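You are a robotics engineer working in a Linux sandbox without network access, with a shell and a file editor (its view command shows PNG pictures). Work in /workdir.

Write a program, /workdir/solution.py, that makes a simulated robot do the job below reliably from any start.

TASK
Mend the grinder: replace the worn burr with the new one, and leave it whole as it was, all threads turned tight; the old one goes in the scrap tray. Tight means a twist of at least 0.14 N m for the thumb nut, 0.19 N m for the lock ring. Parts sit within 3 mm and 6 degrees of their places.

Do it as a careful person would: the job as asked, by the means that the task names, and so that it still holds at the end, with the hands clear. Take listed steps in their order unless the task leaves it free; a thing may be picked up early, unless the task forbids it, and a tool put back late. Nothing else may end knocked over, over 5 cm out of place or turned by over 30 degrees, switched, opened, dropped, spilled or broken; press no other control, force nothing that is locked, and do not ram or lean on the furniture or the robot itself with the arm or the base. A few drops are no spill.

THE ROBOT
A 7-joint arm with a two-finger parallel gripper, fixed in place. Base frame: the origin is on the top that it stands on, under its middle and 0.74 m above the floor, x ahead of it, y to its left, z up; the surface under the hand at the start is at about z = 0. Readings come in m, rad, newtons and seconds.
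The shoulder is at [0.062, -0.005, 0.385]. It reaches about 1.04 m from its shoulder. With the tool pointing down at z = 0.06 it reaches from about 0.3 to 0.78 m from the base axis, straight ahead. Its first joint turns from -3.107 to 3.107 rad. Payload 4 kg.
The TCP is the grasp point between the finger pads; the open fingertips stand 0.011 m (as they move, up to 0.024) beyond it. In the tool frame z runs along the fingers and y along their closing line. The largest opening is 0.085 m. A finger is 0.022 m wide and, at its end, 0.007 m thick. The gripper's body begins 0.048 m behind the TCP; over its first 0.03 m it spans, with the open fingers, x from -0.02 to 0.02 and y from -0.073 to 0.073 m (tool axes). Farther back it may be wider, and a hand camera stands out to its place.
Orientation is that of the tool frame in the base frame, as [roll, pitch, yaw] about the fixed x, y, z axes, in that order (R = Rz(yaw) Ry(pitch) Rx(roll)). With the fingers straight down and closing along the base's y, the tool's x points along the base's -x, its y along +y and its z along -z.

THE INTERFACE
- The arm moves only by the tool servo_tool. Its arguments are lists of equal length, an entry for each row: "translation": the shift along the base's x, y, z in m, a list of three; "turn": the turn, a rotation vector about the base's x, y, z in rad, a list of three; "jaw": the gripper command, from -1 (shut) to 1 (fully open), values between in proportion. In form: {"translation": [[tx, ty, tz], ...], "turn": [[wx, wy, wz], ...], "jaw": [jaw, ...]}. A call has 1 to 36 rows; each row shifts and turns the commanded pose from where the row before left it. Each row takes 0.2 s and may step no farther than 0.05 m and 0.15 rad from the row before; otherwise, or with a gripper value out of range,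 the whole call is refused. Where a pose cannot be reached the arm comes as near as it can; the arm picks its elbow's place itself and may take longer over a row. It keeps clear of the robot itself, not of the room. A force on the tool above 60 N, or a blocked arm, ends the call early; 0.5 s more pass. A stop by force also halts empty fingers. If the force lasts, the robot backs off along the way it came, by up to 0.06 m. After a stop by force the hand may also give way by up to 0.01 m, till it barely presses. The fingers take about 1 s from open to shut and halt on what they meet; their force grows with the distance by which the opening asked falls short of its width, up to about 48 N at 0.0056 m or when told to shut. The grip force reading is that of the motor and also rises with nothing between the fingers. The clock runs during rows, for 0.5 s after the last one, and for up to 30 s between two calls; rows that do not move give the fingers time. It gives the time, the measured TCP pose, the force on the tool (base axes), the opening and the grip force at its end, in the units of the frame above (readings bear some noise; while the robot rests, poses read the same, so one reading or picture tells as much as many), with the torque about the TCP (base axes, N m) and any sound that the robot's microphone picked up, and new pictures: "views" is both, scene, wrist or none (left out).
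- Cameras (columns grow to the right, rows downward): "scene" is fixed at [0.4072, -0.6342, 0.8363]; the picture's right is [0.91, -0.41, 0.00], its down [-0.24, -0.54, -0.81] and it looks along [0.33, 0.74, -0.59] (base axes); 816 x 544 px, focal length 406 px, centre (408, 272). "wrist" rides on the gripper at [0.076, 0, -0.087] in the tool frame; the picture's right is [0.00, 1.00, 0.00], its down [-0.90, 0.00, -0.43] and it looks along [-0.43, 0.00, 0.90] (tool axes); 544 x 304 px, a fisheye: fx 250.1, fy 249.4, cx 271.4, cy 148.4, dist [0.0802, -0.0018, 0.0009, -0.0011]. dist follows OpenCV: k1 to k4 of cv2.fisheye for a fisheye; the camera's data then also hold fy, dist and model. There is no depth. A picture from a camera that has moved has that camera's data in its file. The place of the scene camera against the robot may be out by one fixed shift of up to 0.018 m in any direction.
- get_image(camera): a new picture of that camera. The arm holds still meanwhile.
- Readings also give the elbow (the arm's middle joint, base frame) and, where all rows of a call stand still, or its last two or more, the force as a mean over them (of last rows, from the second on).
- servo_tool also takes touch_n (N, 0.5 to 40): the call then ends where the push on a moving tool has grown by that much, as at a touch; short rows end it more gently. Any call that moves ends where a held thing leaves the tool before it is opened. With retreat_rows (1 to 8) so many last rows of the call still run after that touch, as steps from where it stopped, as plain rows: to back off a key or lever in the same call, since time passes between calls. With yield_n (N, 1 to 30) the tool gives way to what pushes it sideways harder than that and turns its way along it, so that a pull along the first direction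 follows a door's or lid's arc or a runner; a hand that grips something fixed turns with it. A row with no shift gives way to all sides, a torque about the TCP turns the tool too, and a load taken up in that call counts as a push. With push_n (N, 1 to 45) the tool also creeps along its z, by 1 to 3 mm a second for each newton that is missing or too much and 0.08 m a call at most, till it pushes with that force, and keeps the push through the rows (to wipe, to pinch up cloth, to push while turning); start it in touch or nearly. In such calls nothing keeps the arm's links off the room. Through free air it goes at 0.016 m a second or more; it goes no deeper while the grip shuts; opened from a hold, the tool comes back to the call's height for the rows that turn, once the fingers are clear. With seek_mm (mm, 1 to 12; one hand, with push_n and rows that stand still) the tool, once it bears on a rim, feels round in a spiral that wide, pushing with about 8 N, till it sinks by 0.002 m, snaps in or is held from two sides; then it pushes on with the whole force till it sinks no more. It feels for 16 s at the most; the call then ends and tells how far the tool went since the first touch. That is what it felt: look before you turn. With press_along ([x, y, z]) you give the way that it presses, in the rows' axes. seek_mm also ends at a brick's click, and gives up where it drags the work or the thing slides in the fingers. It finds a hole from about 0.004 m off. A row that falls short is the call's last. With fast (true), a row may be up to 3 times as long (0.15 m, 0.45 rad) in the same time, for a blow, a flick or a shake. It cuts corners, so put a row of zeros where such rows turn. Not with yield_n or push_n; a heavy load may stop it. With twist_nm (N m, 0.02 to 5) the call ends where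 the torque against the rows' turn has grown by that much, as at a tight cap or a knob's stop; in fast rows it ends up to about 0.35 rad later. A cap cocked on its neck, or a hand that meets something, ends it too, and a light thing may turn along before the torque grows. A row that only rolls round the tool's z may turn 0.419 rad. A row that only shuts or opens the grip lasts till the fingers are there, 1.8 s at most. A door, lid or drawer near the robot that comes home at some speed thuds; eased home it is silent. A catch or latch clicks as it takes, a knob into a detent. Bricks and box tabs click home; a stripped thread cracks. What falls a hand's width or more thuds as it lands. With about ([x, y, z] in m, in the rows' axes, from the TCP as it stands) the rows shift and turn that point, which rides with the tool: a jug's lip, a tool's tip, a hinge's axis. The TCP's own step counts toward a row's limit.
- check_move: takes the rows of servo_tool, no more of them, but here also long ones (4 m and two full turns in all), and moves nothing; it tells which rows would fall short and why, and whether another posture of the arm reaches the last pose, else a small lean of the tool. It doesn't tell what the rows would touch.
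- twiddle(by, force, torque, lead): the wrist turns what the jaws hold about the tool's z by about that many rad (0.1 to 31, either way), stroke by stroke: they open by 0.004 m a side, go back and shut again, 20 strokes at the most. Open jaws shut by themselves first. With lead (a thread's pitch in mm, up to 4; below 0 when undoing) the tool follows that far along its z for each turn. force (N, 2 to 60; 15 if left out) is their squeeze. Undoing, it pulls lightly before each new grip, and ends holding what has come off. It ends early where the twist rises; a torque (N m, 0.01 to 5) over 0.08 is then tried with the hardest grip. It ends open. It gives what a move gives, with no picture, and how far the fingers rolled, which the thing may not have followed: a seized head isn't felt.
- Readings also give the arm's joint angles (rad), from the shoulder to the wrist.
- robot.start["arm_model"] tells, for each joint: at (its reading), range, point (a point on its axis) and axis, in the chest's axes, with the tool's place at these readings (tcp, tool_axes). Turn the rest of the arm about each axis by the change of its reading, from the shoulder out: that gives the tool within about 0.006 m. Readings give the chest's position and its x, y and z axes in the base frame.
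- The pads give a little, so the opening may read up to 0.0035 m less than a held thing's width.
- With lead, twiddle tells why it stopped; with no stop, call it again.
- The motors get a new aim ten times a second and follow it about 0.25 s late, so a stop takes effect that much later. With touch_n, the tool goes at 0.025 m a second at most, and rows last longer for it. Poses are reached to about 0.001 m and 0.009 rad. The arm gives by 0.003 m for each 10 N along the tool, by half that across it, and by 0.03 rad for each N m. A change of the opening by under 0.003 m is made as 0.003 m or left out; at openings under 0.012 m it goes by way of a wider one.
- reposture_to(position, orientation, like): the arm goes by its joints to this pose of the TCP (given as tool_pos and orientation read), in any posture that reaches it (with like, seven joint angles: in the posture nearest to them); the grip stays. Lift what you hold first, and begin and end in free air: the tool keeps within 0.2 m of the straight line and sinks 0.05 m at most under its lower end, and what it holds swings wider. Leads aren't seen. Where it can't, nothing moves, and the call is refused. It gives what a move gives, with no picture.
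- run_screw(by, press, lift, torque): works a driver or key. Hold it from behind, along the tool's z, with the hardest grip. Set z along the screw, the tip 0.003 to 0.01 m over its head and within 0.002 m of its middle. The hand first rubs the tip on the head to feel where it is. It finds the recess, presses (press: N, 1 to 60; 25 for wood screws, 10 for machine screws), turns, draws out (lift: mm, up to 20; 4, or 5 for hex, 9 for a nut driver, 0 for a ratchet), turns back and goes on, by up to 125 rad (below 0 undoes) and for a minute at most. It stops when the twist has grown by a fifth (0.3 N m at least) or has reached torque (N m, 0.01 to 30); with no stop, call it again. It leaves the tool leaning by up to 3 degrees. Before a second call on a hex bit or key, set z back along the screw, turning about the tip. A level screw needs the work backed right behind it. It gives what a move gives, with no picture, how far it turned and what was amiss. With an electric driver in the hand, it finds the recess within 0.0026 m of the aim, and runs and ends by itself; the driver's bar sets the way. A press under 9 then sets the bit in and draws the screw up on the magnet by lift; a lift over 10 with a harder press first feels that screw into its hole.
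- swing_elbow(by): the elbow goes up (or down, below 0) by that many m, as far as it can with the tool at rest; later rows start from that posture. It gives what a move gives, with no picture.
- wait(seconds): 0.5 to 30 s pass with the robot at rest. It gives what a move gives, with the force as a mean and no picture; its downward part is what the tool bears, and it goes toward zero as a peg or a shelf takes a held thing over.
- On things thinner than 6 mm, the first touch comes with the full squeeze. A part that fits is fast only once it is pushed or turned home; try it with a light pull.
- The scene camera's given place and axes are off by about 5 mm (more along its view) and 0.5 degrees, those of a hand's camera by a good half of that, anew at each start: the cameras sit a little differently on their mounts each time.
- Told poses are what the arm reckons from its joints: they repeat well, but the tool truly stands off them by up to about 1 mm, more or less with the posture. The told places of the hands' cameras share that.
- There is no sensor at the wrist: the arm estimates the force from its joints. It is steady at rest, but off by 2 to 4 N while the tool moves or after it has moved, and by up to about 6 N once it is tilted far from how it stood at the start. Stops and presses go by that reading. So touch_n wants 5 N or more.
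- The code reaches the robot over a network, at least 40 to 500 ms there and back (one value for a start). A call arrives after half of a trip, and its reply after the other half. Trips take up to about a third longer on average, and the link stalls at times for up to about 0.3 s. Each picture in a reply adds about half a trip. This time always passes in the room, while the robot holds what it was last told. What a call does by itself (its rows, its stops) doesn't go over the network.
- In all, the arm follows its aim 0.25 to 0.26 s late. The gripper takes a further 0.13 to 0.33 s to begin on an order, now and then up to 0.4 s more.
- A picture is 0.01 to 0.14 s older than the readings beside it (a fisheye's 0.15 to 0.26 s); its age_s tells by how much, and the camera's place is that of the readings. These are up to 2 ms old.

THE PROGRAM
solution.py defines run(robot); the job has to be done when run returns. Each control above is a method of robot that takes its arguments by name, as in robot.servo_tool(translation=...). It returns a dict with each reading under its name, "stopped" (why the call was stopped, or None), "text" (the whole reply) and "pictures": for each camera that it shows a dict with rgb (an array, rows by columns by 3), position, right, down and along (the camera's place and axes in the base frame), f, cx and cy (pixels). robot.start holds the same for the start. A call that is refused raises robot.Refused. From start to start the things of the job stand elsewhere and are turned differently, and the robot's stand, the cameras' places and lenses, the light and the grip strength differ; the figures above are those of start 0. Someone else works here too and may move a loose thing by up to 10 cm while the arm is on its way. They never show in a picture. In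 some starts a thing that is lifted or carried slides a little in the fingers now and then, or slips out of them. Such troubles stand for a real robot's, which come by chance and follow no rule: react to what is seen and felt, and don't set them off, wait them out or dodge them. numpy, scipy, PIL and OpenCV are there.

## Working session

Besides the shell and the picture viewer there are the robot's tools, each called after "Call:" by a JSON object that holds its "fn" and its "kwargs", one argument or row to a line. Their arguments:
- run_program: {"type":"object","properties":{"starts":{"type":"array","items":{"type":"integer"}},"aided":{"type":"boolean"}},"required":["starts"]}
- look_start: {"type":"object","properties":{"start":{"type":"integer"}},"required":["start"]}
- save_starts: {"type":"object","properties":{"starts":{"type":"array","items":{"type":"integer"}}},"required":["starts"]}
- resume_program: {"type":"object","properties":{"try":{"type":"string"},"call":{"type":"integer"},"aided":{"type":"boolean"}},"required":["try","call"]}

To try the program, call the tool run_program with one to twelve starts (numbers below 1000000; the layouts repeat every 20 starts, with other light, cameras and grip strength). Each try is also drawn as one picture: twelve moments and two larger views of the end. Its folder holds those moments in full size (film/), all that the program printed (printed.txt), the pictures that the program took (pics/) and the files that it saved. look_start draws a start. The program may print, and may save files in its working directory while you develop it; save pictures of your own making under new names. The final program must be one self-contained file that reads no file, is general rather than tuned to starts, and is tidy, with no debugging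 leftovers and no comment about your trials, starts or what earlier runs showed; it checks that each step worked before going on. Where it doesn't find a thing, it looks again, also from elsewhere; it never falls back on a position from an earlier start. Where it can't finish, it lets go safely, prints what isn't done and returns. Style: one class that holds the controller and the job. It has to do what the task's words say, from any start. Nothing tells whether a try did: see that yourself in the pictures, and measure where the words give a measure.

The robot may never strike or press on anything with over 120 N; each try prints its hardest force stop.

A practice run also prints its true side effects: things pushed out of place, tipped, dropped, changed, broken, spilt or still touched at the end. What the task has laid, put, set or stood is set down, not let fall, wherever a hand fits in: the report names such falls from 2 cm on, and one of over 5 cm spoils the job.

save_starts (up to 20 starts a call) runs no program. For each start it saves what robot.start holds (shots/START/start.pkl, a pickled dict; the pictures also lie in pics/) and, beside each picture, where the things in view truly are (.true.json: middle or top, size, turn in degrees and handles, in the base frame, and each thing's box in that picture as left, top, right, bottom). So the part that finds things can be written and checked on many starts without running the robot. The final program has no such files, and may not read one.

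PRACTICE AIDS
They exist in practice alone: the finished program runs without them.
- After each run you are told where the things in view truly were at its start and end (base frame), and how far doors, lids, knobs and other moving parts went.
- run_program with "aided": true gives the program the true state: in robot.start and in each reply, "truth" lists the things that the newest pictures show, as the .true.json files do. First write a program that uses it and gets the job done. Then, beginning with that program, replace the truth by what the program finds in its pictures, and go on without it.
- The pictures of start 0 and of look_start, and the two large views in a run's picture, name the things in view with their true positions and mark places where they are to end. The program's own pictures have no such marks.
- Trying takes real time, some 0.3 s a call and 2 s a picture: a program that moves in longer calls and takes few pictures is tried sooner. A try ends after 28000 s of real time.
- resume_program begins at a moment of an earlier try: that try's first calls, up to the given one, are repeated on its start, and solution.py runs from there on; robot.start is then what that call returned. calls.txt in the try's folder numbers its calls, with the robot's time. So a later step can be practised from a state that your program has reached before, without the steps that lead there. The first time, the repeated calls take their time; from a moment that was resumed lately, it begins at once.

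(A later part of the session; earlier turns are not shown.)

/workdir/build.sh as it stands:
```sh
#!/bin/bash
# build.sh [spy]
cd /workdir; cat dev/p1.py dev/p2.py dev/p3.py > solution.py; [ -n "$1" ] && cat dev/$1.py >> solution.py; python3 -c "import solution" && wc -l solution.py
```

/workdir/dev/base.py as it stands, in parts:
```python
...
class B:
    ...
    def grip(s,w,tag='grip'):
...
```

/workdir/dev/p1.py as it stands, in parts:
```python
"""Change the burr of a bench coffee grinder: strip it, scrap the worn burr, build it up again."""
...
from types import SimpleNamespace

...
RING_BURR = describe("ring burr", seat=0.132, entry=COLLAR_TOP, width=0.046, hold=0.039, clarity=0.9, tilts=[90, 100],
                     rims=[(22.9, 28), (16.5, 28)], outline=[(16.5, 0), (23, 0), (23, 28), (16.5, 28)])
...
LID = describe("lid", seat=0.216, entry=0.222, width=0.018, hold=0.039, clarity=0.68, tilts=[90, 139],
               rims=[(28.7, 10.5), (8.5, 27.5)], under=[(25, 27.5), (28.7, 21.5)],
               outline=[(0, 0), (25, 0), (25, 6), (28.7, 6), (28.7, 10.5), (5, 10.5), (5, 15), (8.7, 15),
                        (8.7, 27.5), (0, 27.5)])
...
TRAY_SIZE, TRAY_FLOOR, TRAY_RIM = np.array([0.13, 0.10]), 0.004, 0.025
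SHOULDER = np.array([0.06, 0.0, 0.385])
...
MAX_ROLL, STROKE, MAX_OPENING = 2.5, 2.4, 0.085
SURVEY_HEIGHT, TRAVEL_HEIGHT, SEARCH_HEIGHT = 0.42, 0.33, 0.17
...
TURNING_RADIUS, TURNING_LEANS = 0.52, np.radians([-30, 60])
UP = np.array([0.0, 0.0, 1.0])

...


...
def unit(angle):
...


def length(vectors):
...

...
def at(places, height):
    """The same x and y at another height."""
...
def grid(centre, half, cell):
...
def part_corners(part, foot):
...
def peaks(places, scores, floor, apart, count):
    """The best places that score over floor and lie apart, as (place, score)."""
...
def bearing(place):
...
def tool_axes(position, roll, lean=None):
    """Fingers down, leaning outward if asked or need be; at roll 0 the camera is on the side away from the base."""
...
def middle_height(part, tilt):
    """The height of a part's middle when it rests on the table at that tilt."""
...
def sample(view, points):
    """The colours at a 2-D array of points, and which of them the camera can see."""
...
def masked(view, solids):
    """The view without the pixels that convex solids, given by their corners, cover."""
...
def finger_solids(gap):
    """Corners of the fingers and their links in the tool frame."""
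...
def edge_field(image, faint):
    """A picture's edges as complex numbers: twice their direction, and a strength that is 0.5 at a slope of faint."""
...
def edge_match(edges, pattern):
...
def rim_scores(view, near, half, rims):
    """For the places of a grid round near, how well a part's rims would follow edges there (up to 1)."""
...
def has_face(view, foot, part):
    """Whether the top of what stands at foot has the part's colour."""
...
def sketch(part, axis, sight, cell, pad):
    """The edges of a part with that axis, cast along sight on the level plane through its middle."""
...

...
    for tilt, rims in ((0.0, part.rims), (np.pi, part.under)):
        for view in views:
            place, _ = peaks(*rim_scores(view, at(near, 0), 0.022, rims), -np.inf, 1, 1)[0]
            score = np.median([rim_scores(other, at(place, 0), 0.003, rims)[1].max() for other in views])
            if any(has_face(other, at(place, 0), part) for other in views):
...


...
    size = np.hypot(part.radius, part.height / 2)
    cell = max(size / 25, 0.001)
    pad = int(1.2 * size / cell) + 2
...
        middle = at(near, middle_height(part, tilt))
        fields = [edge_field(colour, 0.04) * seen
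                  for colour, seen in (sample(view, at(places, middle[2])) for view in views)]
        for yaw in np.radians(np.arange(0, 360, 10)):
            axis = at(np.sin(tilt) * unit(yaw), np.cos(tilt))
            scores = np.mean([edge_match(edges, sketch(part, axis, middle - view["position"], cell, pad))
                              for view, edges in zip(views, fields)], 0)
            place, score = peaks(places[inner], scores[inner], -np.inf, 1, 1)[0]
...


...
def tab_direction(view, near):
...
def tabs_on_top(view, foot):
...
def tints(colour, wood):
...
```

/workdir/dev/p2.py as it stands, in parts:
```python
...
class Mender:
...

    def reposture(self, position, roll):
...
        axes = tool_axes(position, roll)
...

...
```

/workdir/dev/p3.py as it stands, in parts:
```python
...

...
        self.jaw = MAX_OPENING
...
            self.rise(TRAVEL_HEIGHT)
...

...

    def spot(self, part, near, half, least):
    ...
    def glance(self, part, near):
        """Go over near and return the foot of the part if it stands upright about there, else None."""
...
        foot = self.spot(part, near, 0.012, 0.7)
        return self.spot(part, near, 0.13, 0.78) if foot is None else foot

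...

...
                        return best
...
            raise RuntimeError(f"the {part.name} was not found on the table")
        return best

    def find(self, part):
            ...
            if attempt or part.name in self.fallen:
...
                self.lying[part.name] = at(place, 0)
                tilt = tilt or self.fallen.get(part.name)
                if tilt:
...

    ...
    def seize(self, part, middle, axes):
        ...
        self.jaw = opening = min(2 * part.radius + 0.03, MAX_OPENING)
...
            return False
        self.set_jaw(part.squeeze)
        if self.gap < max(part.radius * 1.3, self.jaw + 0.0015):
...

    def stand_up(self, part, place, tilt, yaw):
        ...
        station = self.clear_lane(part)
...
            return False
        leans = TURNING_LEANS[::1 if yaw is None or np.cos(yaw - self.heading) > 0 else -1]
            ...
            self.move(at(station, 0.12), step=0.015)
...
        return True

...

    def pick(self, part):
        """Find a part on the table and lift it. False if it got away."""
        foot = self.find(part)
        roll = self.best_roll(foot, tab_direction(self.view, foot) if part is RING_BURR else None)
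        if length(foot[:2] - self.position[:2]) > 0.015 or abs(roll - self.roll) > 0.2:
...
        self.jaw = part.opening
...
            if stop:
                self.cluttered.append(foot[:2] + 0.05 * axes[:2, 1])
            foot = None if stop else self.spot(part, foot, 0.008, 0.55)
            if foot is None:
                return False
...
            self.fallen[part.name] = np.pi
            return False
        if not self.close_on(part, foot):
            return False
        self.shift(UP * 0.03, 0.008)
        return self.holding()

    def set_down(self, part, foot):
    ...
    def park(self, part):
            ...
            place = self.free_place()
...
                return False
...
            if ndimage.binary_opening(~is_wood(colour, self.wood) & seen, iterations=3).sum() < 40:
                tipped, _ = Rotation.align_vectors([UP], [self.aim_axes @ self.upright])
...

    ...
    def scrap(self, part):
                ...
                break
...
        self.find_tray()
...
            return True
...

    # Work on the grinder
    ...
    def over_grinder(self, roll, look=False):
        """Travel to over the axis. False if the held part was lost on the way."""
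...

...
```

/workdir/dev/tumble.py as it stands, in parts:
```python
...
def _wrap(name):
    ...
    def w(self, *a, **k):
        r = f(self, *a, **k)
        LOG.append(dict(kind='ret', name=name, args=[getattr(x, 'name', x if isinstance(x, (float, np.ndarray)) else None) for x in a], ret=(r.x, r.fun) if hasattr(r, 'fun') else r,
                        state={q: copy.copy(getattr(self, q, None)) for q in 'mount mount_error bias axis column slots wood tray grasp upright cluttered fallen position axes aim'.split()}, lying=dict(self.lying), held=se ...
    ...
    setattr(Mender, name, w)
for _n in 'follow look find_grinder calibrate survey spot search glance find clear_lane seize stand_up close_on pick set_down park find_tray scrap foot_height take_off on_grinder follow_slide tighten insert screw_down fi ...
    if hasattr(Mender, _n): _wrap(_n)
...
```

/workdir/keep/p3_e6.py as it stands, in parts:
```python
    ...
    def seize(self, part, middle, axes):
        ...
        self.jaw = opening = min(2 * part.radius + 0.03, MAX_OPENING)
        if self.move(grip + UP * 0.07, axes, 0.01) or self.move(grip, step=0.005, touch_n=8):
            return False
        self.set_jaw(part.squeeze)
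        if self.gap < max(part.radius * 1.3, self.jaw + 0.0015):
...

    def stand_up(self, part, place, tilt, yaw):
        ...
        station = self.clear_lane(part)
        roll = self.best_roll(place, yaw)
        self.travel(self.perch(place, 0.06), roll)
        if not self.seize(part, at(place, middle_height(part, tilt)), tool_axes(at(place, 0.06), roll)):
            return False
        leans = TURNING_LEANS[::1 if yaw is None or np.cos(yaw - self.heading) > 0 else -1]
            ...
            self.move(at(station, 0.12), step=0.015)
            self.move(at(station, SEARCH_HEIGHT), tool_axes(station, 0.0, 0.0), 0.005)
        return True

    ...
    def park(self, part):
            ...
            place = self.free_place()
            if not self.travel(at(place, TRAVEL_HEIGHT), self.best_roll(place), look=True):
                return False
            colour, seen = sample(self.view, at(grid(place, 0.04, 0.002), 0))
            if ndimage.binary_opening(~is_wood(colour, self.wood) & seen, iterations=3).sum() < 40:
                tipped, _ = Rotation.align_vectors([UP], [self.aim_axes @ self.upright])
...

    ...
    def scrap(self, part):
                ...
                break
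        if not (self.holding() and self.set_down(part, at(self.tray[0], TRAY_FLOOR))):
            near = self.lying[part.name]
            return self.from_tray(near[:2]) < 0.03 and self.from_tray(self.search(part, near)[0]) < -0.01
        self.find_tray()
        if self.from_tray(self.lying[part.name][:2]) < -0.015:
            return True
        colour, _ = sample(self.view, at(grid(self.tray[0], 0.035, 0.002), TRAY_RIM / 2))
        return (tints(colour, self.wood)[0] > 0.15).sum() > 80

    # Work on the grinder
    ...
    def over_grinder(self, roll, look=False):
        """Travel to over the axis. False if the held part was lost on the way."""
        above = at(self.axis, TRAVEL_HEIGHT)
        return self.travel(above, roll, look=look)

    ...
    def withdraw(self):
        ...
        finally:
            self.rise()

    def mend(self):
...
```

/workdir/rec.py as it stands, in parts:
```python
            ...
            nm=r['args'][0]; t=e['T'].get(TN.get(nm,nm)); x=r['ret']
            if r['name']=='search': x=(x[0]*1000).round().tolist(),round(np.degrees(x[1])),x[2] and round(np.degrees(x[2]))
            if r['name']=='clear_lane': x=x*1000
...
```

```bash
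cd /workdir
cat > e7.py <<'E'
from ed import *
fn('p1','posture','''def standing_fit(views, part, near):
    """How a part close to near would best stand on its foot or head: a score (over 1 is credible), place and tilt."""
    fits = [NO_FIT]
    for tilt, rims in ((0.0, part.rims), (np.pi, part.under)):
        for view in views:
            place, _ = peaks(*rim_scores(view, at(near, 0), 0.022, rims), -np.inf, 1, 1)[0]
            score = np.median([rim_scores(other, at(place, 0), 0.003, rims)[1].max() for other in views])
            if any(has_face(other, at(place, 0), part) for other in views):
                fits.append(Fit(score / part.clarity / 0.75, place, tilt, None))
    return max(fits, key=lambda fit: fit.score)


def lying_fit(views, part, near):
    """The same for a part on its side, with the direction of its top."""
    views = [view for view in views if sample(view, at(grid(near, 0.02, 0.01), part.radius))[1].mean() > 0.5]
    size = np.hypot(part.radius, part.height / 2)
    cell = max(size / 25, 0.001)
    pad = int(1.2 * size / cell) + 2
    places, inner, fits = grid(near, 0.022 + pad * cell, cell), np.s_[pad:-pad, pad:-pad], [NO_FIT]
    for tilt in np.radians(part.tilts if len(views) > 1 else []):
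        middle = at(near, middle_height(part, tilt))
        fields = [edge_field(colour, 0.04) * seen
                  for colour, seen in (sample(view, at(places, middle[2])) for view in views)]
        for yaw in np.radians(np.arange(0, 360, 10)):
            axis = at(np.sin(tilt) * unit(yaw), np.cos(tilt))
            scores = np.mean([edge_match(edges, sketch(part, axis, middle - view["position"], cell, pad))
                              for view, edges in zip(views, fields)], 0)
            place, score = peaks(places[inner], scores[inner], -np.inf, 1, 1)[0]
            fits.append(Fit(score / 0.27, place, tilt, yaw))
    return max(fits, key=lambda fit: fit.score)
''')
rep('p1','from types import','from collections import namedtuple\nfrom types import')
rep('p1','UP = np.array([0.0, 0.0, 1.0])\n','''UP = np.array([0.0, 0.0, 1.0])

Fit = namedtuple("Fit", "score place tilt yaw")
NO_FIT = Fit(0.0, None, None, None)
''')
rep('p2','''    def reposture(self, position, roll):
        """Go to a pose with the elbow up and the wrist in the middle of its range."""''','''    def reposture(self, position, roll):
        """Go through free air to a pose with the elbow up and the wrist in the middle of its range."""''')
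fn('p3','perch','''    def perch(self, place, roll, room=0.06):
        """Look down on a place with open fingers: from low if the hand has that much room, else from higher up."""
        height = SEARCH_HEIGHT if self.from_grinder(place[:2]) > room / 2 else LID.seat + LID.height
        self.jaw = MAX_OPENING
        if np.any(np.abs(self.reply["joint angles"])[[2, 4]] > [1.6, 1.3]):
            self.rise(TRAVEL_HEIGHT)
            self.reposture(self.aim, 0.0)
        self.travel(at(place, height if self.room_at(place[:2])[0] > room else TRAVEL_HEIGHT), roll, look=True)

    def feel_to(self, position, axes):
        """Turn the hand, then go by touch to a pose near the table and look. Returns why it stopped, or None."""
        return self.move(self.aim, axes) or self.move(position, step=0.005, look=True, touch_n=8)
''')
rep('p3','''        self.jaw = MAX_OPENING
        self.travel(self.perch(near, 0.06), self.best_roll(near), look=True)
''','''        self.perch(near, self.best_roll(near))
''')
fn('p3','search','''    def inspect(self, part, place, half):
        """Look at a place from three sides. Returns the likeliest fits of the part within half of it, best first."""
        above = SHOULDER[:2] + np.clip(length(place - SHOULDER[:2]), 0.27, 0.65) * unit(bearing(place))
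        self.perch(above, 0.0, room=0.11)
        views, tiles = self.views_round(above, [self.aim[2]]), grid(place, half, 0.04).reshape(-1, 2)
        others = [foot[:2] for name, foot in self.lying.items() if name != part.name] + [self.axis]
        fits = [fit for fit in (standing_fit(views, part, tile) for tile in tiles)
                if fit.score > 0.9 and length(fit.place - others).min() > 0.04]
        if not any(fit.score > 1.1 for fit in fits):
            views = [masked(view, self.solids(part)) for view in views]
            fits += [lying_fit(views, part, tile) for tile in tiles]
        fits = [fit for fit in fits if fit.score > 0.82 and self.room_at(fit.place)[0] > 0.01]
        return sorted(fits, key=lambda fit: -fit.score)[:3]

    def search(self, part, near, ignored):
        """Look farther and farther round near till the part clearly shows in some posture. Returns its best fit."""
        best, checked = NO_FIT, list(ignored)
        for lookout in self.lookouts(near):
            for guess in self.inspect(part, lookout, 0.08):
                if all(length(guess.place - place) > 0.025 for place in checked):
                    checked.append(guess.place)
                    best = max([best] + self.inspect(part, guess.place, 0.0), key=lambda fit: fit.score)
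                    if best.score > (1.15 if best.yaw is None or part.radius > 0.02 else 1.3):
                        return best
        if best.score < 1:
            raise RuntimeError(f"the {part.name} was not found on the table")
        return best
''')
rep('p3','''                place, tilt, yaw = self.search(part, self.lying[part.name], missed[1:])
''','''                _, place, tilt, yaw = self.search(part, self.lying[part.name], missed[1:])
                self.lying[part.name] = at(place, 0)
''')
rep('p3','''        if self.move(grip + UP * 0.07, axes, 0.01) or self.move(grip, step=0.005, touch_n=8):
            return False
''','''        grip[2] = max(grip[2], -np.min(np.vstack(finger_solids(opening)) @ axes[2]))
        if self.move(at(grip, max(self.aim[2], grip[2] + 0.07)), axes, 0.01) or self.feel_to(grip, axes):
            return False
''')
rep('p3','''        roll = self.best_roll(place, yaw)
        self.travel(self.perch(place, 0.06), roll)
        if not self.seize(part, at(place, middle_height(part, tilt)), tool_axes(at(place, 0.06), roll)):
''','''        roll = self.best_roll(place, yaw, insist=100)
        self.perch(place, roll)
        if not self.seize(part, at(place, middle_height(part, tilt)), self.grip_axes(at(place, 0.06), roll)):
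''')
rep('p3','''            self.move(at(station, SEARCH_HEIGHT), tool_axes(station, 0.0, 0.0), 0.005)
''','''            self.move(at(station, TRAVEL_HEIGHT), tool_axes(station, 0.0, 0.0), 0.015)
            self.reposture(at(station, TRAVEL_HEIGHT), 0.0)
''')
fn('p3','pick','''    def pick(self, part):
        """Find a part on the table and lift it. False if it got away."""
        foot = self.find(part)
        roll = self.best_roll(foot, tab_direction(self.view, foot) if part is RING_BURR else None)
        if length(foot[:2] - self.position[:2]) > 0.015 or abs(roll - self.roll) > 0.2:
            self.perch(foot, roll)
        self.jaw = part.opening
        axes = self.grip_axes(foot + UP * (part.hold + 0.04), roll)
        lean = length(axes[:2, 2])
        reach = UP * (part.hold - 0.02 + 0.011 * lean) - 0.02 * axes[:, 2]
        for above in (0.03, 0.0):
            stop = self.feel_to(foot + reach + UP * above, axes)
            if stop:
                self.cluttered.append(foot[:2] + 0.05 * axes[:2, 1])
            foot = None if stop else self.spot(part, foot, 0.008, 0.55)
            if foot is None:
                return False
        if part is RING_BURR and part.name in self.fallen and lean < 0.02 and tabs_on_top(self.view, foot):
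            self.fallen[part.name] = np.pi
            return False
        if not self.close_on(part, foot):
            return False
        self.shift(UP * 0.03, 0.008)
        return self.holding()
''')
rep('p3','''            if not self.travel(at(place, TRAVEL_HEIGHT), self.best_roll(place), look=True):
                return False
            colour, seen = sample(self.view, at(grid(place, 0.04, 0.002), 0))
''','''            if not self.travel(at(place, self.cruise), self.best_roll(place), look=True):
                return False
            colour, seen = sample(masked(self.view, [part_corners(part, self.foot)]), at(grid(place, 0.04, 0.002), 0))
''')
rep('p3','self.travel(at(place, TRAVEL_HEIGHT), self.best_roll(place), look=True)','self.travel(at(place, self.cruise), self.best_roll(place), look=True)')
rep('p3','''        above = at(self.axis, TRAVEL_HEIGHT)
        return self.travel(above, roll, look=look)''','''        return self.travel(at(self.axis, self.cruise), roll, look=look)''')
rep('p3','            self.rise()\n','            self.rise(TRAVEL_HEIGHT)\n')
rep('p3','''        if not (self.holding() and self.set_down(part, at(self.tray[0], TRAY_FLOOR))):
            near = self.lying[part.name]
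            return self.from_tray(near[:2]) < 0.03 and self.from_tray(self.search(part, near)[0]) < -0.01
        self.find_tray()
        if self.from_tray(self.lying[part.name][:2]) < -0.015:
            return True
        colour, _ = sample(self.view, at(grid(self.tray[0], 0.035, 0.002), TRAY_RIM / 2))
        return (tints(colour, self.wood)[0] > 0.15).sum() > 80
''','''        placed = self.holding() and self.set_down(part, at(self.tray[0], TRAY_FLOOR))
        self.find_tray()
        if placed and self.from_tray(self.lying[part.name][:2]) < -0.015:
            return True
        places = grid(self.tray[0], 0.08, 0.002)
        rusty = tints(sample(self.view, at(places, TRAY_RIM / 2))[0], self.wood)[0] > 0.15
        return (rusty & (self.from_tray(places) < -0.008)).sum() > 60
''')
E
cp dev/p1.py keep/p1_e6.py; cp dev/p2.py keep/p2_e6.py; cp dev/p3.py keep/p3_e6.py; cat ed.py; python3 e7.py && ./build.sh spy
```

```text
import re
def rep(f,a,b,n=1):
    s=open('/workdir/dev/'+f+'.py').read(); assert s.count(a)>=1,('missing',a[:60]); assert n==0 or s.count(a)==n,('count',s.count(a),a[:60]); open('/workdir/dev/'+f+'.py','w').write(s.replace(a,b))
def fn(f,name,new):
    """replace a whole function or method"""
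    s=open('/workdir/dev/'+f+'.py').read(); m=re.search(r'^( *)def '+name+r'\(.*\n((\1 .*)?\n)*',s,re.M); assert m,name
    body=m.group(0); tail=body[len(body.rstrip('\n')):]
    open('/workdir/dev/'+f+'.py','w').write(s[:m.start()]+(new.strip('\n')+tail if new.strip() else '')+s[m.end():])
1297 solution.py
```

```bash
cd /workdir && cat > t11.py <<'E'
from dev.tl import *
import solution as S, os
for run in sys.argv[1:]:
    C=calls(log(run)); out=[]
    for e in C:
        for r in e['rets']:
            if r['name']=='find_tray' and r['ret'] and 'pic' in e:
                m=S.Mender.__new__(S.Mender); vars(m).update(r['state']); v=view(e)
                if r['held']: v=masked(v,[part_corners(WORN_BURR,m.position+m.axes@m.grasp)])
                places=grid(m.tray[0],.08,.002); c,seen=sample(v,at(places,TRAY_RIM/2))
                out.append(('empty' if r['held'] else 'FULL',int(((tints(c,m.wood)[0]>.15)&(m.from_tray(places)<-.008)&(seen|(not r['held']))).sum())))
            if r['name']=='survey':
                m=S.Mender.__new__(S.Mender); vars(m).update(r['state']); p=r['lying']['new burr']; s=length(m.shying(p,np.linspace(-2.5,2.5,51)))
                out.append(('shy',round(s.min(),2),round(s.max(),2)))
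    print(run,*out)
E
python3 t11.py $(ls runs | grep -E '^0(19|20)_start[0-9]+$') | sed "s/np.float64//g"
```

```text
019_start21 ('shy', (0.0), (0.0)) ('empty', 0) ('FULL', 134)
019_start23 ('shy', (0.0), (0.09)) ('empty', 0) ('FULL', 155)
019_start24 ('shy', (0.0), (0.0)) ('empty', 0) ('FULL', 154)
019_start25 ('shy', (0.0), (0.0)) ('empty', 0) ('FULL', 163)
019_start26 ('shy', (0.0), (0.45)) ('empty', 0) ('FULL', 146)
019_start29 ('shy', (0.0), (0.0)) ('empty', 0) ('FULL', 145)
019_start30 ('shy', (0.0), (0.0)) ('empty', 1) ('FULL', 143)
019_start31 ('shy', (0.0), (0.04)) ('empty', 1) ('FULL', 152)
019_start32 ('shy', (0.0), (0.28)) ('empty', 1) ('FULL', 161)
019_start34 ('shy', (0.0), (0.0)) ('empty', 2) ('FULL', 135)
019_start35 ('shy', (0.0), (0.13)) ('empty', 0) ('FULL', 168)
019_start36 ('shy', (0.0), (0.0)) ('empty', 0) ('FULL', 161)
020_start23 ('shy', (0.0), (0.09)) ('empty', 1) ('FULL', 156)
020_start34 ('shy', (0.0), (0.0)) ('empty', 2) ('FULL', 137)
020_start36 ('shy', (0.0), (0.0)) ('empty', 0) ('FULL', 157)
020_start37 ('shy', (0.0), (0.0)) ('empty', 0) ('FULL', 136)
020_start38 ('shy', (0.0), (0.14)) ('empty', 0) ('FULL', 149)
020_start40 ('shy', (0.0), (0.0)) ('empty', 0) ('FULL', 148)
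020_start42 ('shy', (0.0), (0.51)) ('empty', 5) ('FULL', 161)
020_start47 ('shy', (0.0), (0.21))
020_start48 ('shy', (0.0), (0.27)) ('empty', 0) ('FULL', 166)
020_start50 ('shy', (0.0), (0.0)) ('empty', 5) ('FULL', 149)
020_start53 ('shy', (0.0), (0.2)) ('empty', 0) ('FULL', 143)
020_start59 ('shy', (0.0), (0.0)) ('empty', 0) ('FULL', 144)
```

```bash
cd /workdir && cat dev/spy.py dev/tumble0.py > dev/tumble.py && sed -i "s/spot search glance/spot search inspect glance/" dev/spy.py dev/tumble.py && ./build.sh tumble && sed -i "s/x=(x\[0\]\*1000).round().tolist(),round(np.degrees(x\[1\])),x\[2\] and round(np.degrees(x\[2\]))/x=round(float(x[0]),2),(x[1]*1000).round().tolist(),round(np.degrees(x[2])),x[3] and round(np.degrees(x[3]))/" rec.py && python3 - <<'E'
import re
for f in ('dev/spy.py',):
    s=open(f).read()
    s=s.replace("ret=(r.x, r.fun) if hasattr(r, 'fun') else r,","ret=tuple(r) if isinstance(r, Fit) else [tuple(x) for x in r] if name == 'inspect' else r,")
    open(f,'w').write(s)
E
cat dev/spy.py dev/tumble0.py > dev/tumble.py && ./build.sh tumble
```

```text
1318 solution.py
1318 solution.py
```

Call:
{"fn": "run_program", "kwargs": {
  "starts": [61,65,74,62,63,66],
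  "aided": true
}}

```text
start 61: the program ran to its end; ended at 1588 s after 479 calls; force stops 0; side effects: none; picture: runs/025_start61/film.png
truly, at the start (base frame, m): new burr middle [0.256, 0.14, 0.013], turned 137.0 degrees; lock ring middle [0.44, 0.17, 0.153], turned 0.0 degrees; bean hopper middle [0.44, 0.17, 0.192], turned 0.0 degrees; hopper lid middle [0.44, 0.17, 0.23], turned 0.0 degrees; scrap tray top [0.622, 0.147, 0.004], turned -35.0 degrees; leaflet middle [0.06, 0.398, 0.133], turned 0.0 degrees
truly, at the end (base frame, m): new burr middle [0.256, 0.14, 0.013], turned 137.0 degrees; bean feeder middle [0.44, 0.17, 0.164], turned 0.0 degrees; thumb nut middle [0.44, 0.17, 0.175], turned 0.0 degrees; ring burr middle [0.61, 0.068, 0.024], turned -86.0 degrees; lock ring middle [0.471, 0.006, 0.018], turned 2.0 degrees; bean hopper middle [0.408, 0.414, 0.03], turned 142.0 degrees; hopper lid middle [0.618, 0.289, 0.014], turned 120.0 degrees; worn burr middle [0.44, 0.17, 0.147], turned 0.0 degrees; scrap tray top [0.624, 0.153, 0.004], turned -32.0 degrees; leaflet middle [0.06, 0.398, 0.133], turned 0.0 degrees
26 lid 0; 70 hopper 90; 215 lock ring 64; 337 ring burr 90; Stopped: the ring burr was not found on the table. Not done: take off the ring burr, take off the thumb nut, take off the feeder, take off the worn burr, fit the new burr, fit the feeder, fit the thumb nut, fit the ring burr, fit the lock ring, fit the hopper, fit the lid.

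start 65: the program ran to its end; ended at 2972 s after 1222 calls; force stops 0; side effects: burr lock was dropped, not set down; burr ring was dropped, not set down; burr cone worn was dropped, not set down; burr cone was dropped, not set down; picture: runs/025_start65/film.png
truly, at the start (base frame, m): new burr middle [0.1, -0.239, 0.013], turned 124.0 degrees; lock ring middle [0.17, -0.39, 0.153], turned -90.0 degrees; bean hopper middle [0.17, -0.39, 0.192], turned -90.0 degrees; hopper lid middle [0.17, -0.39, 0.23], turned -90.0 degrees; scrap tray top [0.337, -0.61, 0.004], turned -127.0 degrees
truly, at the end (base frame, m): lock ring middle [0.17, -0.39, 0.153], turned -80.0 degrees; bean hopper middle [0.17, -0.39, 0.192], turned -84.0 degrees; hopper lid middle [0.17, -0.39, 0.23], turned -101.0 degrees; worn burr middle [0.338, -0.61, 0.017], turned -60.0 degrees; scrap tray top [0.337, -0.61, 0.004], turned -127.0 degrees; scrap tray middle [0.337, -0.61, 0.013], turned -127.0 degrees
26 lid 0; 70 hopper 0; 144 lock ring 179; 480 thumb nut 90; 623 feeder 0; 734 worn burr 0; 780 new burr 0; The grinder is whole with its new burr, and the worn one is in the scrap tray.

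start 74: the program ran to its end; ended at 838 s after 307 calls; force stops 1, the hardest at 60 N; side effects: none; picture: runs/025_start74/film.png
truly, at the start (base frame, m): new burr middle [0.678, 0.33, 0.013], turned -87.0 degrees; lock ring middle [0.445, 0.134, 0.153], turned -135.0 degrees; bean hopper middle [0.445, 0.134, 0.192], turned -135.0 degrees; hopper lid middle [0.445, 0.134, 0.23], turned -135.0 degrees; scrap tray top [0.365, -0.182, 0.004], turned -149.0 degrees
truly, at the end (base frame, m): 
26 lid 0; 69 hopper 180; 193 lock ring 180; 285 ring burr 179; Stopped: the arm was stopped on its way (stopped in row 25: the force on the tool passed its limit at 60 N (the readings are from after the stop); the commanded pose is now the measured one). Not done: take off the ring burr, take off the thumb nut, take off the feeder, take off the worn burr, fit the new burr, fit the feeder, fit the thumb nut, fit the ring burr, fit the lock ring, fit the hopper, fit the lid.

start 62: the program ran to its end; ended at 2867 s after 763 calls; force stops 0; side effects: burr ring on the floor; picture: runs/025_start62/film.png
truly, at the start (base frame, m): new burr middle [0.46, 0.164, 0.013], turned -57.0 degrees; lock ring middle [0.44, 0.27, 0.153], turned 0.0 degrees; bean hopper middle [0.44, 0.27, 0.192], turned 0.0 degrees; hopper lid middle [0.44, 0.27, 0.23], turned 0.0 degrees; scrap tray top [0.604, 0.43, 0.004], turned 28.0 degrees
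truly, at the end (base frame, m): new burr middle [0.46, 0.164, 0.013], turned -57.0 degrees; bean feeder middle [0.44, 0.27, 0.164], turned 0.0 degrees; thumb nut middle [0.44, 0.27, 0.175], turned 0.0 degrees; lock ring middle [0.381, 0.087, 0.018], turned 15.0 degrees; bean hopper middle [0.625, 0.238, 0.03], turned 15.0 degrees; hopper lid middle [0.57, 0.138, 0.014], turned 24.0 degrees; worn burr middle [0.44, 0.27, 0.147], turned 0.0 degrees; scrap tray top [0.604, 0.43, 0.004], turned 28.0 degrees
26 lid 0; 92 hopper 80; 216 lock ring 84; 311 ring burr 101; Stopped: the ring burr was not found on the table. Not done: take off the ring burr, take off the thumb nut, take off the feeder, take off the worn burr, fit the new burr, fit the feeder, fit the thumb nut, fit the ring burr, fit the lock ring, fit the hopper, fit the lid.

start 63: the program ran to its end; ended at 1318 s after 422 calls; force stops 0; side effects: burr ring on the floor; picture: runs/025_start63/film.png
truly, at the start (base frame, m): new burr middle [0.377, 0.083, 0.013], turned -110.0 degrees; lock ring middle [0.34, 0.22, 0.153], turned 0.0 degrees; bean hopper middle [0.34, 0.22, 0.192], turned 0.0 degrees; hopper lid middle [0.34, 0.22, 0.23], turned 0.0 degrees; scrap tray top [0.573, 0.205, 0.004], turned 32.0 degrees
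truly, at the end (base frame, m): new burr middle [0.377, 0.083, 0.013], turned -110.0 degrees; bean feeder middle [0.34, 0.22, 0.164], turned 0.0 degrees; thumb nut middle [0.34, 0.22, 0.175], turned 0.0 degrees; ring burr middle [0.102, -1.547, -0.717], turned 153.0 degrees; bean hopper middle [0.536, 0.328, 0.03], turned 11.0 degrees; hopper lid middle [0.488, 0.084, 0.014], turned 38.0 degrees; worn burr middle [0.34, 0.22, 0.147], turned 0.0 degrees; scrap tray top [0.573, 0.205, 0.004], turned 32.0 degrees
26 lid 0; 69 hopper 90; 210 lock ring 66; 298 ring burr 90; Stopped: the ring burr was not found on the table. Not done: take off the ring burr, take off the thumb nut, take off the feeder, take off the worn burr, fit the new burr, fit the feeder, fit the thumb nut, fit the ring burr, fit the lock ring, fit the hopper, fit the lid.

start 66: the program ran to its end; ended at 903 s after 361 calls; force stops 0; side effects: none; picture: runs/025_start66/film.png
truly, at the start (base frame, m): new burr middle [0.389, 0.167, 0.013], turned -77.0 degrees; lock ring middle [0.34, 0.27, 0.153], turned 0.0 degrees; bean hopper middle [0.34, 0.27, 0.192], turned 0.0 degrees; hopper lid middle [0.34, 0.27, 0.23], turned 0.0 degrees; scrap tray top [0.659, 0.369, 0.004], turned 25.0 degrees
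truly, at the end (base frame, m): new burr middle [0.389, 0.167, 0.013], turned -77.0 degrees; thumb nut middle [0.34, 0.27, 0.175], turned 0.0 degrees; ring burr middle [0.34, 0.27, 0.146], turned 0.0 degrees; lock ring middle [0.57, 0.1, 0.018], turned 11.0 degrees; bean hopper middle [0.155, 0.316, 0.03], turned 29.0 degrees; hopper lid middle [0.522, 0.245, 0.014], turned 37.0 degrees; scrap tray top [0.659, 0.369, 0.004], turned 25.0 degrees; scrap tray middle [0.659, 0.369, 0.013], turned 25.0 degrees
26 lid 0; 92 hopper 80; 216 lock ring 180; Stopped: the lock ring could not be put in its place. Not done: take off the lock ring, take off the ring burr, take off the thumb nut, take off the feeder, take off the worn burr, fit the new burr, fit the feeder, fit the thumb nut, fit the ring burr, fit the lock ring, fit the hopper, fit the lid.
```

```bash
cd /workdir; for s in 74 66 61; do echo == $s; python3 rec.py 025_start$s | cut -c1-170; done
```

```text
== 74
39 search lid (1.47, [460.0, 411.0], 0, None) | true [459. 408.  14.] 0 
82 search hopper (1.27, [417.0, 331.0], 180, None) | true [416. 328.  30.] 180 
82 clear_lane hopper [ 567. -117.] | true [416. 328.  30.] 180 
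90 seize hopper True | true [415. 329.  70.] 180 0.0579
102 seize hopper True | true [ 566. -117.   71.] 180 0.0579
111 seize hopper True | true [ 566. -117.   68.] 90 0.0573
118 stand_up hopper True | true [ 566. -117.   30.] 0 
131 search hopper (1.59, [566.0, -114.0], 0, None) | true [ 566. -117.   30.] 0 
206 search lock ring (1.42, [562.0, -161.0], 180, None) | true [ 561. -162.   18.] 180 
206 clear_lane lock ring [ 567. -117.] | true [ 561. -162.   18.] 180 
214 seize lock ring True | true [ 561. -162.   58.] 180 0.0595
226 seize lock ring True | true [ 566. -118.   57.] 180 0.0595
235 seize lock ring True | true [ 565. -117.   70.] 90 0.0595
242 stand_up lock ring True | true [ 566. -118.   18.] 0 
255 search lock ring (1.16, [567.0, -116.0], 0, None) | true [ 566. -118.   18.] 0 
304 search ring burr (1.37, [729.0, -269.0], 0, None) | true [ 727. -269.   15.] 179 
306 !! in row 25: the force on the tool passed its limit at pick>perch>travel [ 746. -255.  383.]
== 66
39 search lid (1.51, [630.0, 109.0], 0, None) | true [630. 110.  14.] 0 
48 !! in row 4: the held thing left the tool; the commande retrieve>pick>shift [631. 111.  68.]
48 pick lid False | true [623. 105.  14.] 0 
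62 search lid (1.52, [623.0, 104.0], 0, None) | true [623. 105.  14.] 0 
105 search hopper (1.26, [521.0, 53.0], 180, None) | true [634. 112. 146.] 80 
105 clear_lane hopper [570.  99.] | true [634. 112. 146.] 80 
113 seize hopper True | true [523.  53.  70.] 180 0.0579
125 seize hopper True | true [572. 100.  71.] 180 0.0579
134 seize hopper True | true [570.  99.  69.] 90 0.0573
141 stand_up hopper True | true [570. 100.  30.] 0 
154 search hopper (1.56, [568.0, 99.0], 0, None) | true [570. 100.  30.] 0 
229 search lock ring (1.43, [513.0, 97.0], 180, None) | true [514.  97.  18.] 180 
229 clear_lane lock ring [570.  99.] | true [514.  97.  18.] 180 
237 seize lock ring True | true [514.  97.  51.] 180 0.0589
250 seize lock ring True | true [571. 100.  58.] 180 0.0589
259 seize lock ring True | true [569.  99.  69.] 90 0.0589
266 stand_up lock ring True | true [570. 100.  18.] 0 
279 search lock ring (1.37, [571.0, 99.0], 0, None) | true [570. 100.  18.] 0 
284 pick lock ring False | true [570. 100.  18.] 0 
298 search lock ring (1.33, [571.0, 100.0], 0, None) | true [570. 100.  18.] 0 
303 pick lock ring False | true [570. 100.  18.] 0 
317 search lock ring (1.36, [571.0, 100.0], 0, None) | true [570. 100.  18.] 0 
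322 pick lock ring False | true [570. 100.  18.] 0 
336 search lock ring (1.36, [570.0, 99.0], 0, None) | true [570. 100.  18.] 0 
341 pick lock ring False | true [570. 100.  18.] 0 
355 search lock ring (1.34, [571.0, 99.0], 0, None) | true [570. 100.  18.] 0 
360 pick lock ring False | true [570. 100.  18.] 0 
== 61
40 search lid (1.56, [625.0, -27.0], 0, None) | true [626. -27.  14.] 0 
83 search hopper (1.51, [699.0, -66.0], 90, 330) | true [700. -66.  29.] 90 
97 search lid (1.56, [470.0, 6.0], 0, None) | true [471.   6.  14.] 0 
113 clear_lane hopper [578. -45.] | true [700. -66.  29.] 90 
121 seize hopper True | true [699. -67.  69.] 90 0.0587
133 seize hopper True | true [578. -45.  68.] 90 0.0571
140 stand_up hopper True | true [578. -45.  30.] 0 
153 search hopper (1.66, [578.0, -44.0], 0, None) | true [578. -45.  30.] 0 
228 search lock ring (1.53, [516.0, -26.0], 180, None) | true [636. -40. 142.] 64 
242 search hopper (1.61, [456.0, 11.0], 0, None) | true [471.   6.  30.] 0 
258 clear_lane lock ring [578. -45.] | true [636. -40. 142.] 64 
266 seize lock ring True | true [517. -27.  58.] 180 0.0597
278 seize lock ring True | true [580. -46.  58.] 180 0.0597
287 seize lock ring True | true [577. -46.  70.] 90 0.0591
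294 stand_up lock ring True | true [578. -45.  18.] 0 
307 search lock ring (1.44, [578.0, -44.0], 0, None) | true [578. -45.  18.] 0 
```

```bash
cd /workdir && cat show.py; python3 show.py 025_start74 296 308 'ring burr' | cut -c1-220; python3 - <<'E'
from dev.tl import *
C=calls(log('025_start74'))
for e in C[303:308]: print(e['n'],e['joint angles'],e['orientation'],e['elbow'],e['wrist_force'],e['text'][:200])
E
python3 show.py 025_start66 279 286 'lock ring' | cut -c1-220
```

```text
from dev.tl import *
C=calls(log(sys.argv[1])); a=int(sys.argv[2]); b=int(sys.argv[3]); names=sys.argv[4:]
np.set_printoptions(precision=1)
for e in C[a:b]:
    extra=[l for l in e['text'].split('\n') if l and not l.startswith(('chest','elbow','time_s','tool_pos','orient','wrist_f','moment','finger_gap','grip_force','joint','mean force','pic','wrist:'))]
    ex=' | '.join(extra).replace('the force on the tool changed by as much as was asked','TOUCH').split('; the comm')[0][:170]
    tr=' '.join('%s %s f%.0f t%s y%s'%(n[:4],np.array(e['T'][n]['centre'][:2])*1000,e['T'][n]['foot_top_z'][0]*1000,e['T'][n]['tilt'],e['T'][n]['yaw']) for n in names if n in e['now'])
    rt=[(r['name'],np.array(r['ret'])*1000 if isinstance(r['ret'],(float,np.ndarray)) else r['ret']) for r in e['rets'] if r['name'] not in('follow','look','calibrate')]
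    print(e['n'],int(e['time_s']),'>'.join(e['stack'][-3:]),np.array(e['tool_pos'])*1000,'F',np.array(e['wrist_force']),'Mz',e['moment'][2],'g%.1f/%.0f'%(e['finger_gap']*1000,e['grip_force']),'q3 %.2f q7 %.2f'%(e['joint angles'][2],e['joint angles'][6]),tr,ex,' '.join(f'{a}={b}' for a,b in rt))
296 800 search>inspect>views_round [ 691.7 -155.6  169.3] F [-1.8 -0.3 -1.3] Mz 0.0 g85.1/0 q3 -0.38 q7 1.91   
297 803 search>inspect>views_round [ 691.6 -155.2  169.7] F [-1.9 -1.5 -0.2] Mz 0.04 g85.1/0 q3 0.16 q7 0.07   
298 806 search>inspect>views_round [ 691.5 -155.7  169.4] F [-0.4 -0.6  1.1] Mz 0.13 g85.1/0 q3 0.61 q7 -1.81   inspect=[(np.float64(1.2988751905935783), array([ 0.7, -0.3]), 0.0, None)]
299 812 perch>travel>rise [ 691.5 -155.7  330.7] F [-1.4  1.  -2.2] Mz 0.05 g85.1/0 q3 0.63 q7 -1.90   
300 817 inspect>perch>travel [ 664.2 -241.3  329.3] F [-0.6 -2.5 -0.6] Mz -0.05 g85.1/0 q3 0.33 q7 0.10   
301 818 search>inspect>views_round [ 664.2 -241.2  329.1] F [-0.6 -2.6 -0.7] Mz -0.05 g85.1/0 q3 0.33 q7 0.10   
302 822 search>inspect>views_round [ 664.7 -241.4  330.1] F [-1.8  0.8 -0.3] Mz 0.09 g85.1/0 q3 -0.45 q7 1.96   
303 825 search>inspect>views_round [ 664.3 -241.2  328.9] F [-0.4 -1.1  0.2] Mz 0.02 g85.1/0 q3 0.42 q7 0.12   
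304 828 search>inspect>views_round [ 664.6 -241.2  329.3] F [-0.8 -0.7 -1.2] Mz -0.01 g85.1/0 q3 0.75 q7 -1.87   inspect=[(np.float64(1.3706658946143258), array([ 0.7, -0.3]), 0.0, None)] search=(np.float64(1.37066589461
305 831 glance>perch>travel [ 719.6 -256.2  327.2] F [-26.6  21.8  -0.4] Mz -1.02 g82.9/0 q3 0.81 q7 -2.29   spot=[ 728.2 -267.3    0. ] glance=[ 728.2 -267.3    0. ] find=[ 728.2 -267.3    0. ]
306 837 pick>perch>travel [ 746.2 -255.   383.3] F [-2.6  0.3 -0.3] Mz -0.07 g85.1/0 q3 0.51 q7 0.43  stops so far: 1, the hardest at 60 N | stopped in row 25: the force on the tool passed its limit at 60 N (the readings
307 838 perch>travel>look [ 746.4 -253.   385.3] F [-2.1 -1.2  1.2] Mz 0.04 g85.1/0 q3 0.50 q7 0.43  stops so far: 1, the hardest at 60 N 
303 [-0.262, 0.937, 0.419, 0.648, -0.335, 1.6, 0.124] [3.142, 0.003, -0.386] [0.3881, -0.094, 0.632] [-0.4, -1.1, 0.2] time_s: 825.1
tool_pos: [0.6643, -0.2412, 0.3289]
orientation: [3.142, 0.003, -0.386]
wrist_force: [-0.4, -1.1, 0.2]
moment: [0.14, -0.05, 0.02]
finger_gap: 0.0851
grip_force: 0.0
joint angles: [-0.26
304 [-0.173, 0.969, 0.749, 0.665, -0.599, 1.642, -1.866] [-3.14, 0.003, -2.473] [0.4031, -0.067, 0.62] [-0.8, -0.7, -1.2] time_s: 828.4
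tool_pos: [0.6646, -0.2412, 0.3293]
orientation: [-3.14, 0.003, -2.473]
wrist_force: [-0.8, -0.7, -1.2]
mean force: [-0.83, -0.84, -1.14]
moment: [0.12, -0.16, -0.01]
finger_gap: 0.0851

305 [-0.127, 0.969, 0.805, 0.723, -0.677, 1.422, -2.285] [-3.019, 0.159, -2.902] [0.4049, -0.052, 0.6199] [-26.6, 21.8, -0.4] time_s: 831.2
tool_pos: [0.7196, -0.2562, 0.3272]
orientation: [-3.019, 0.159, -2.902]
wrist_force: [-26.6, 21.8, -0.4]
mean force: [-27.16, 21.5, 0.11]
moment: [-1.18, -1.54, -1.02]
finger_gap: 0.082
306 [-0.175, 0.846, 0.508, 0.744, -0.4, 1.26, 0.428] [3.014, -0.334, -0.064] [0.3711, -0.0611, 0.6609] [-2.6, 0.3, -0.3] time_s: 837.1
tool_pos: [0.7462, -0.255, 0.3833]
orientation: [3.014, -0.334, -0.064]
wrist_force: [-2.6, 0.3, -0.3]
moment: [-0.07, -0.34, -0.07]
finger_gap: 0.0851
grip_force: 0.1
joint angles: [-0.
307 [-0.187, 0.857, 0.501, 0.705, -0.405, 1.299, 0.433] [3.025, -0.323, -0.056] [0.3731, -0.0659, 0.6579] [-2.1, -1.2, 1.2] time_s: 838.1
tool_pos: [0.7464, -0.253, 0.3853]
orientation: [3.025, -0.323, -0.056]
wrist_force: [-2.1, -1.2, 1.2]
mean force: [-2.36, -0.31, 0.51]
moment: [0.19, -0.34, 0.04]
finger_gap: 0.0851
gri
279 671 search>inspect>views_round [569.  100.9 169.8] F [ 0.4 -1.3  1.1] Mz 0.23 g85.1/0 q3 0.93 q7 -1.46 lock [570. 100.] f0 t0 y11.0  inspect=[(np.float64(1.3726290163955068), array([0.6, 0.1]), 0.0, None)] search=(np
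280 673 perch>travel>rise [568.2 100.1 330.4] F [-0.5 -0.7 -0.3] Mz 0.02 g85.1/0 q3 1.05 q7 -1.60 lock [570. 100.] f0 t0 y11.0  
281 678 glance>perch>travel [570.8  99.6 330.5] F [-0.6 -1.2  0.3] Mz 0.21 g85.1/0 q3 0.54 q7 0.23 lock [570. 100.] f0 t0 y11.0  
282 680 glance>perch>travel [571.1  99.1 169.6] F [-0.2 -0.4  0.4] Mz 0.29 g85.1/0 q3 0.47 q7 0.33 lock [570. 100.] f0 t0 y11.0  spot=[569.9  99.7   0. ] glance=[569.9  99.7   0. ] find=[569.9  99.7   0. ]
283 681 retrieve>pick>feel_to [571.2  99.2 169.8] F [-0.2 -0.5  0.4] Mz 0.28 g85.1/0 q3 0.47 q7 0.33 lock [570. 100.] f0 t0 y11.0  
284 686 retrieve>pick>feel_to [569.8 100.   66.7] F [-1.3  0.2  0.8] Mz 0.09 g85.1/0 q3 0.38 q7 0.40 lock [570. 100.] f0 t0 y11.0  spot=None pick=False retrieve=False
285 688 perch>travel>rise [569.9  99.8 330.3] F [-1.   0.1  0.8] Mz 0.17 g85.1/0 q3 0.55 q7 0.24 lock [570. 100.] f0 t0 y11.0  
```

```bash
cd /workdir && cat pics.py; ls runs/025_start74/film; python3 pics.py f 025_start74:301,304,305,307 025_start66:282,284
```

```text
from dev.tl import *
L=[]
for a in sys.argv[2:]:
    run,ns=a.split(':'); C=calls(log(run))
    for n in ns.split(','):
        e=C[int(n)]
        if 'pic' not in e: print('no pic',run,n); continue
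        im=view(e)['rgb']; im=im.copy() if sys.argv[1]=='f' else cv2.resize(im[70:270,172:372],None,fx=2,fy=2,interpolation=cv2.INTER_CUBIC)
        cv2.putText(im,f'{run[4:]}:{n} '+'>'.join(e['stack'][-2:]),(3,12),0,.4,(0,255,0)); L.append(im)
mont(L,'v/a.png',3 if sys.argv[1]=='f' else 4)
00_0s.png
01_40s.png
02_61s.png
03_104s.png
04_138s.png
05_199s.png
06_257s.png
07_363s.png
08_454s.png
09_630s.png
10_743s.png
11_838s.png
```

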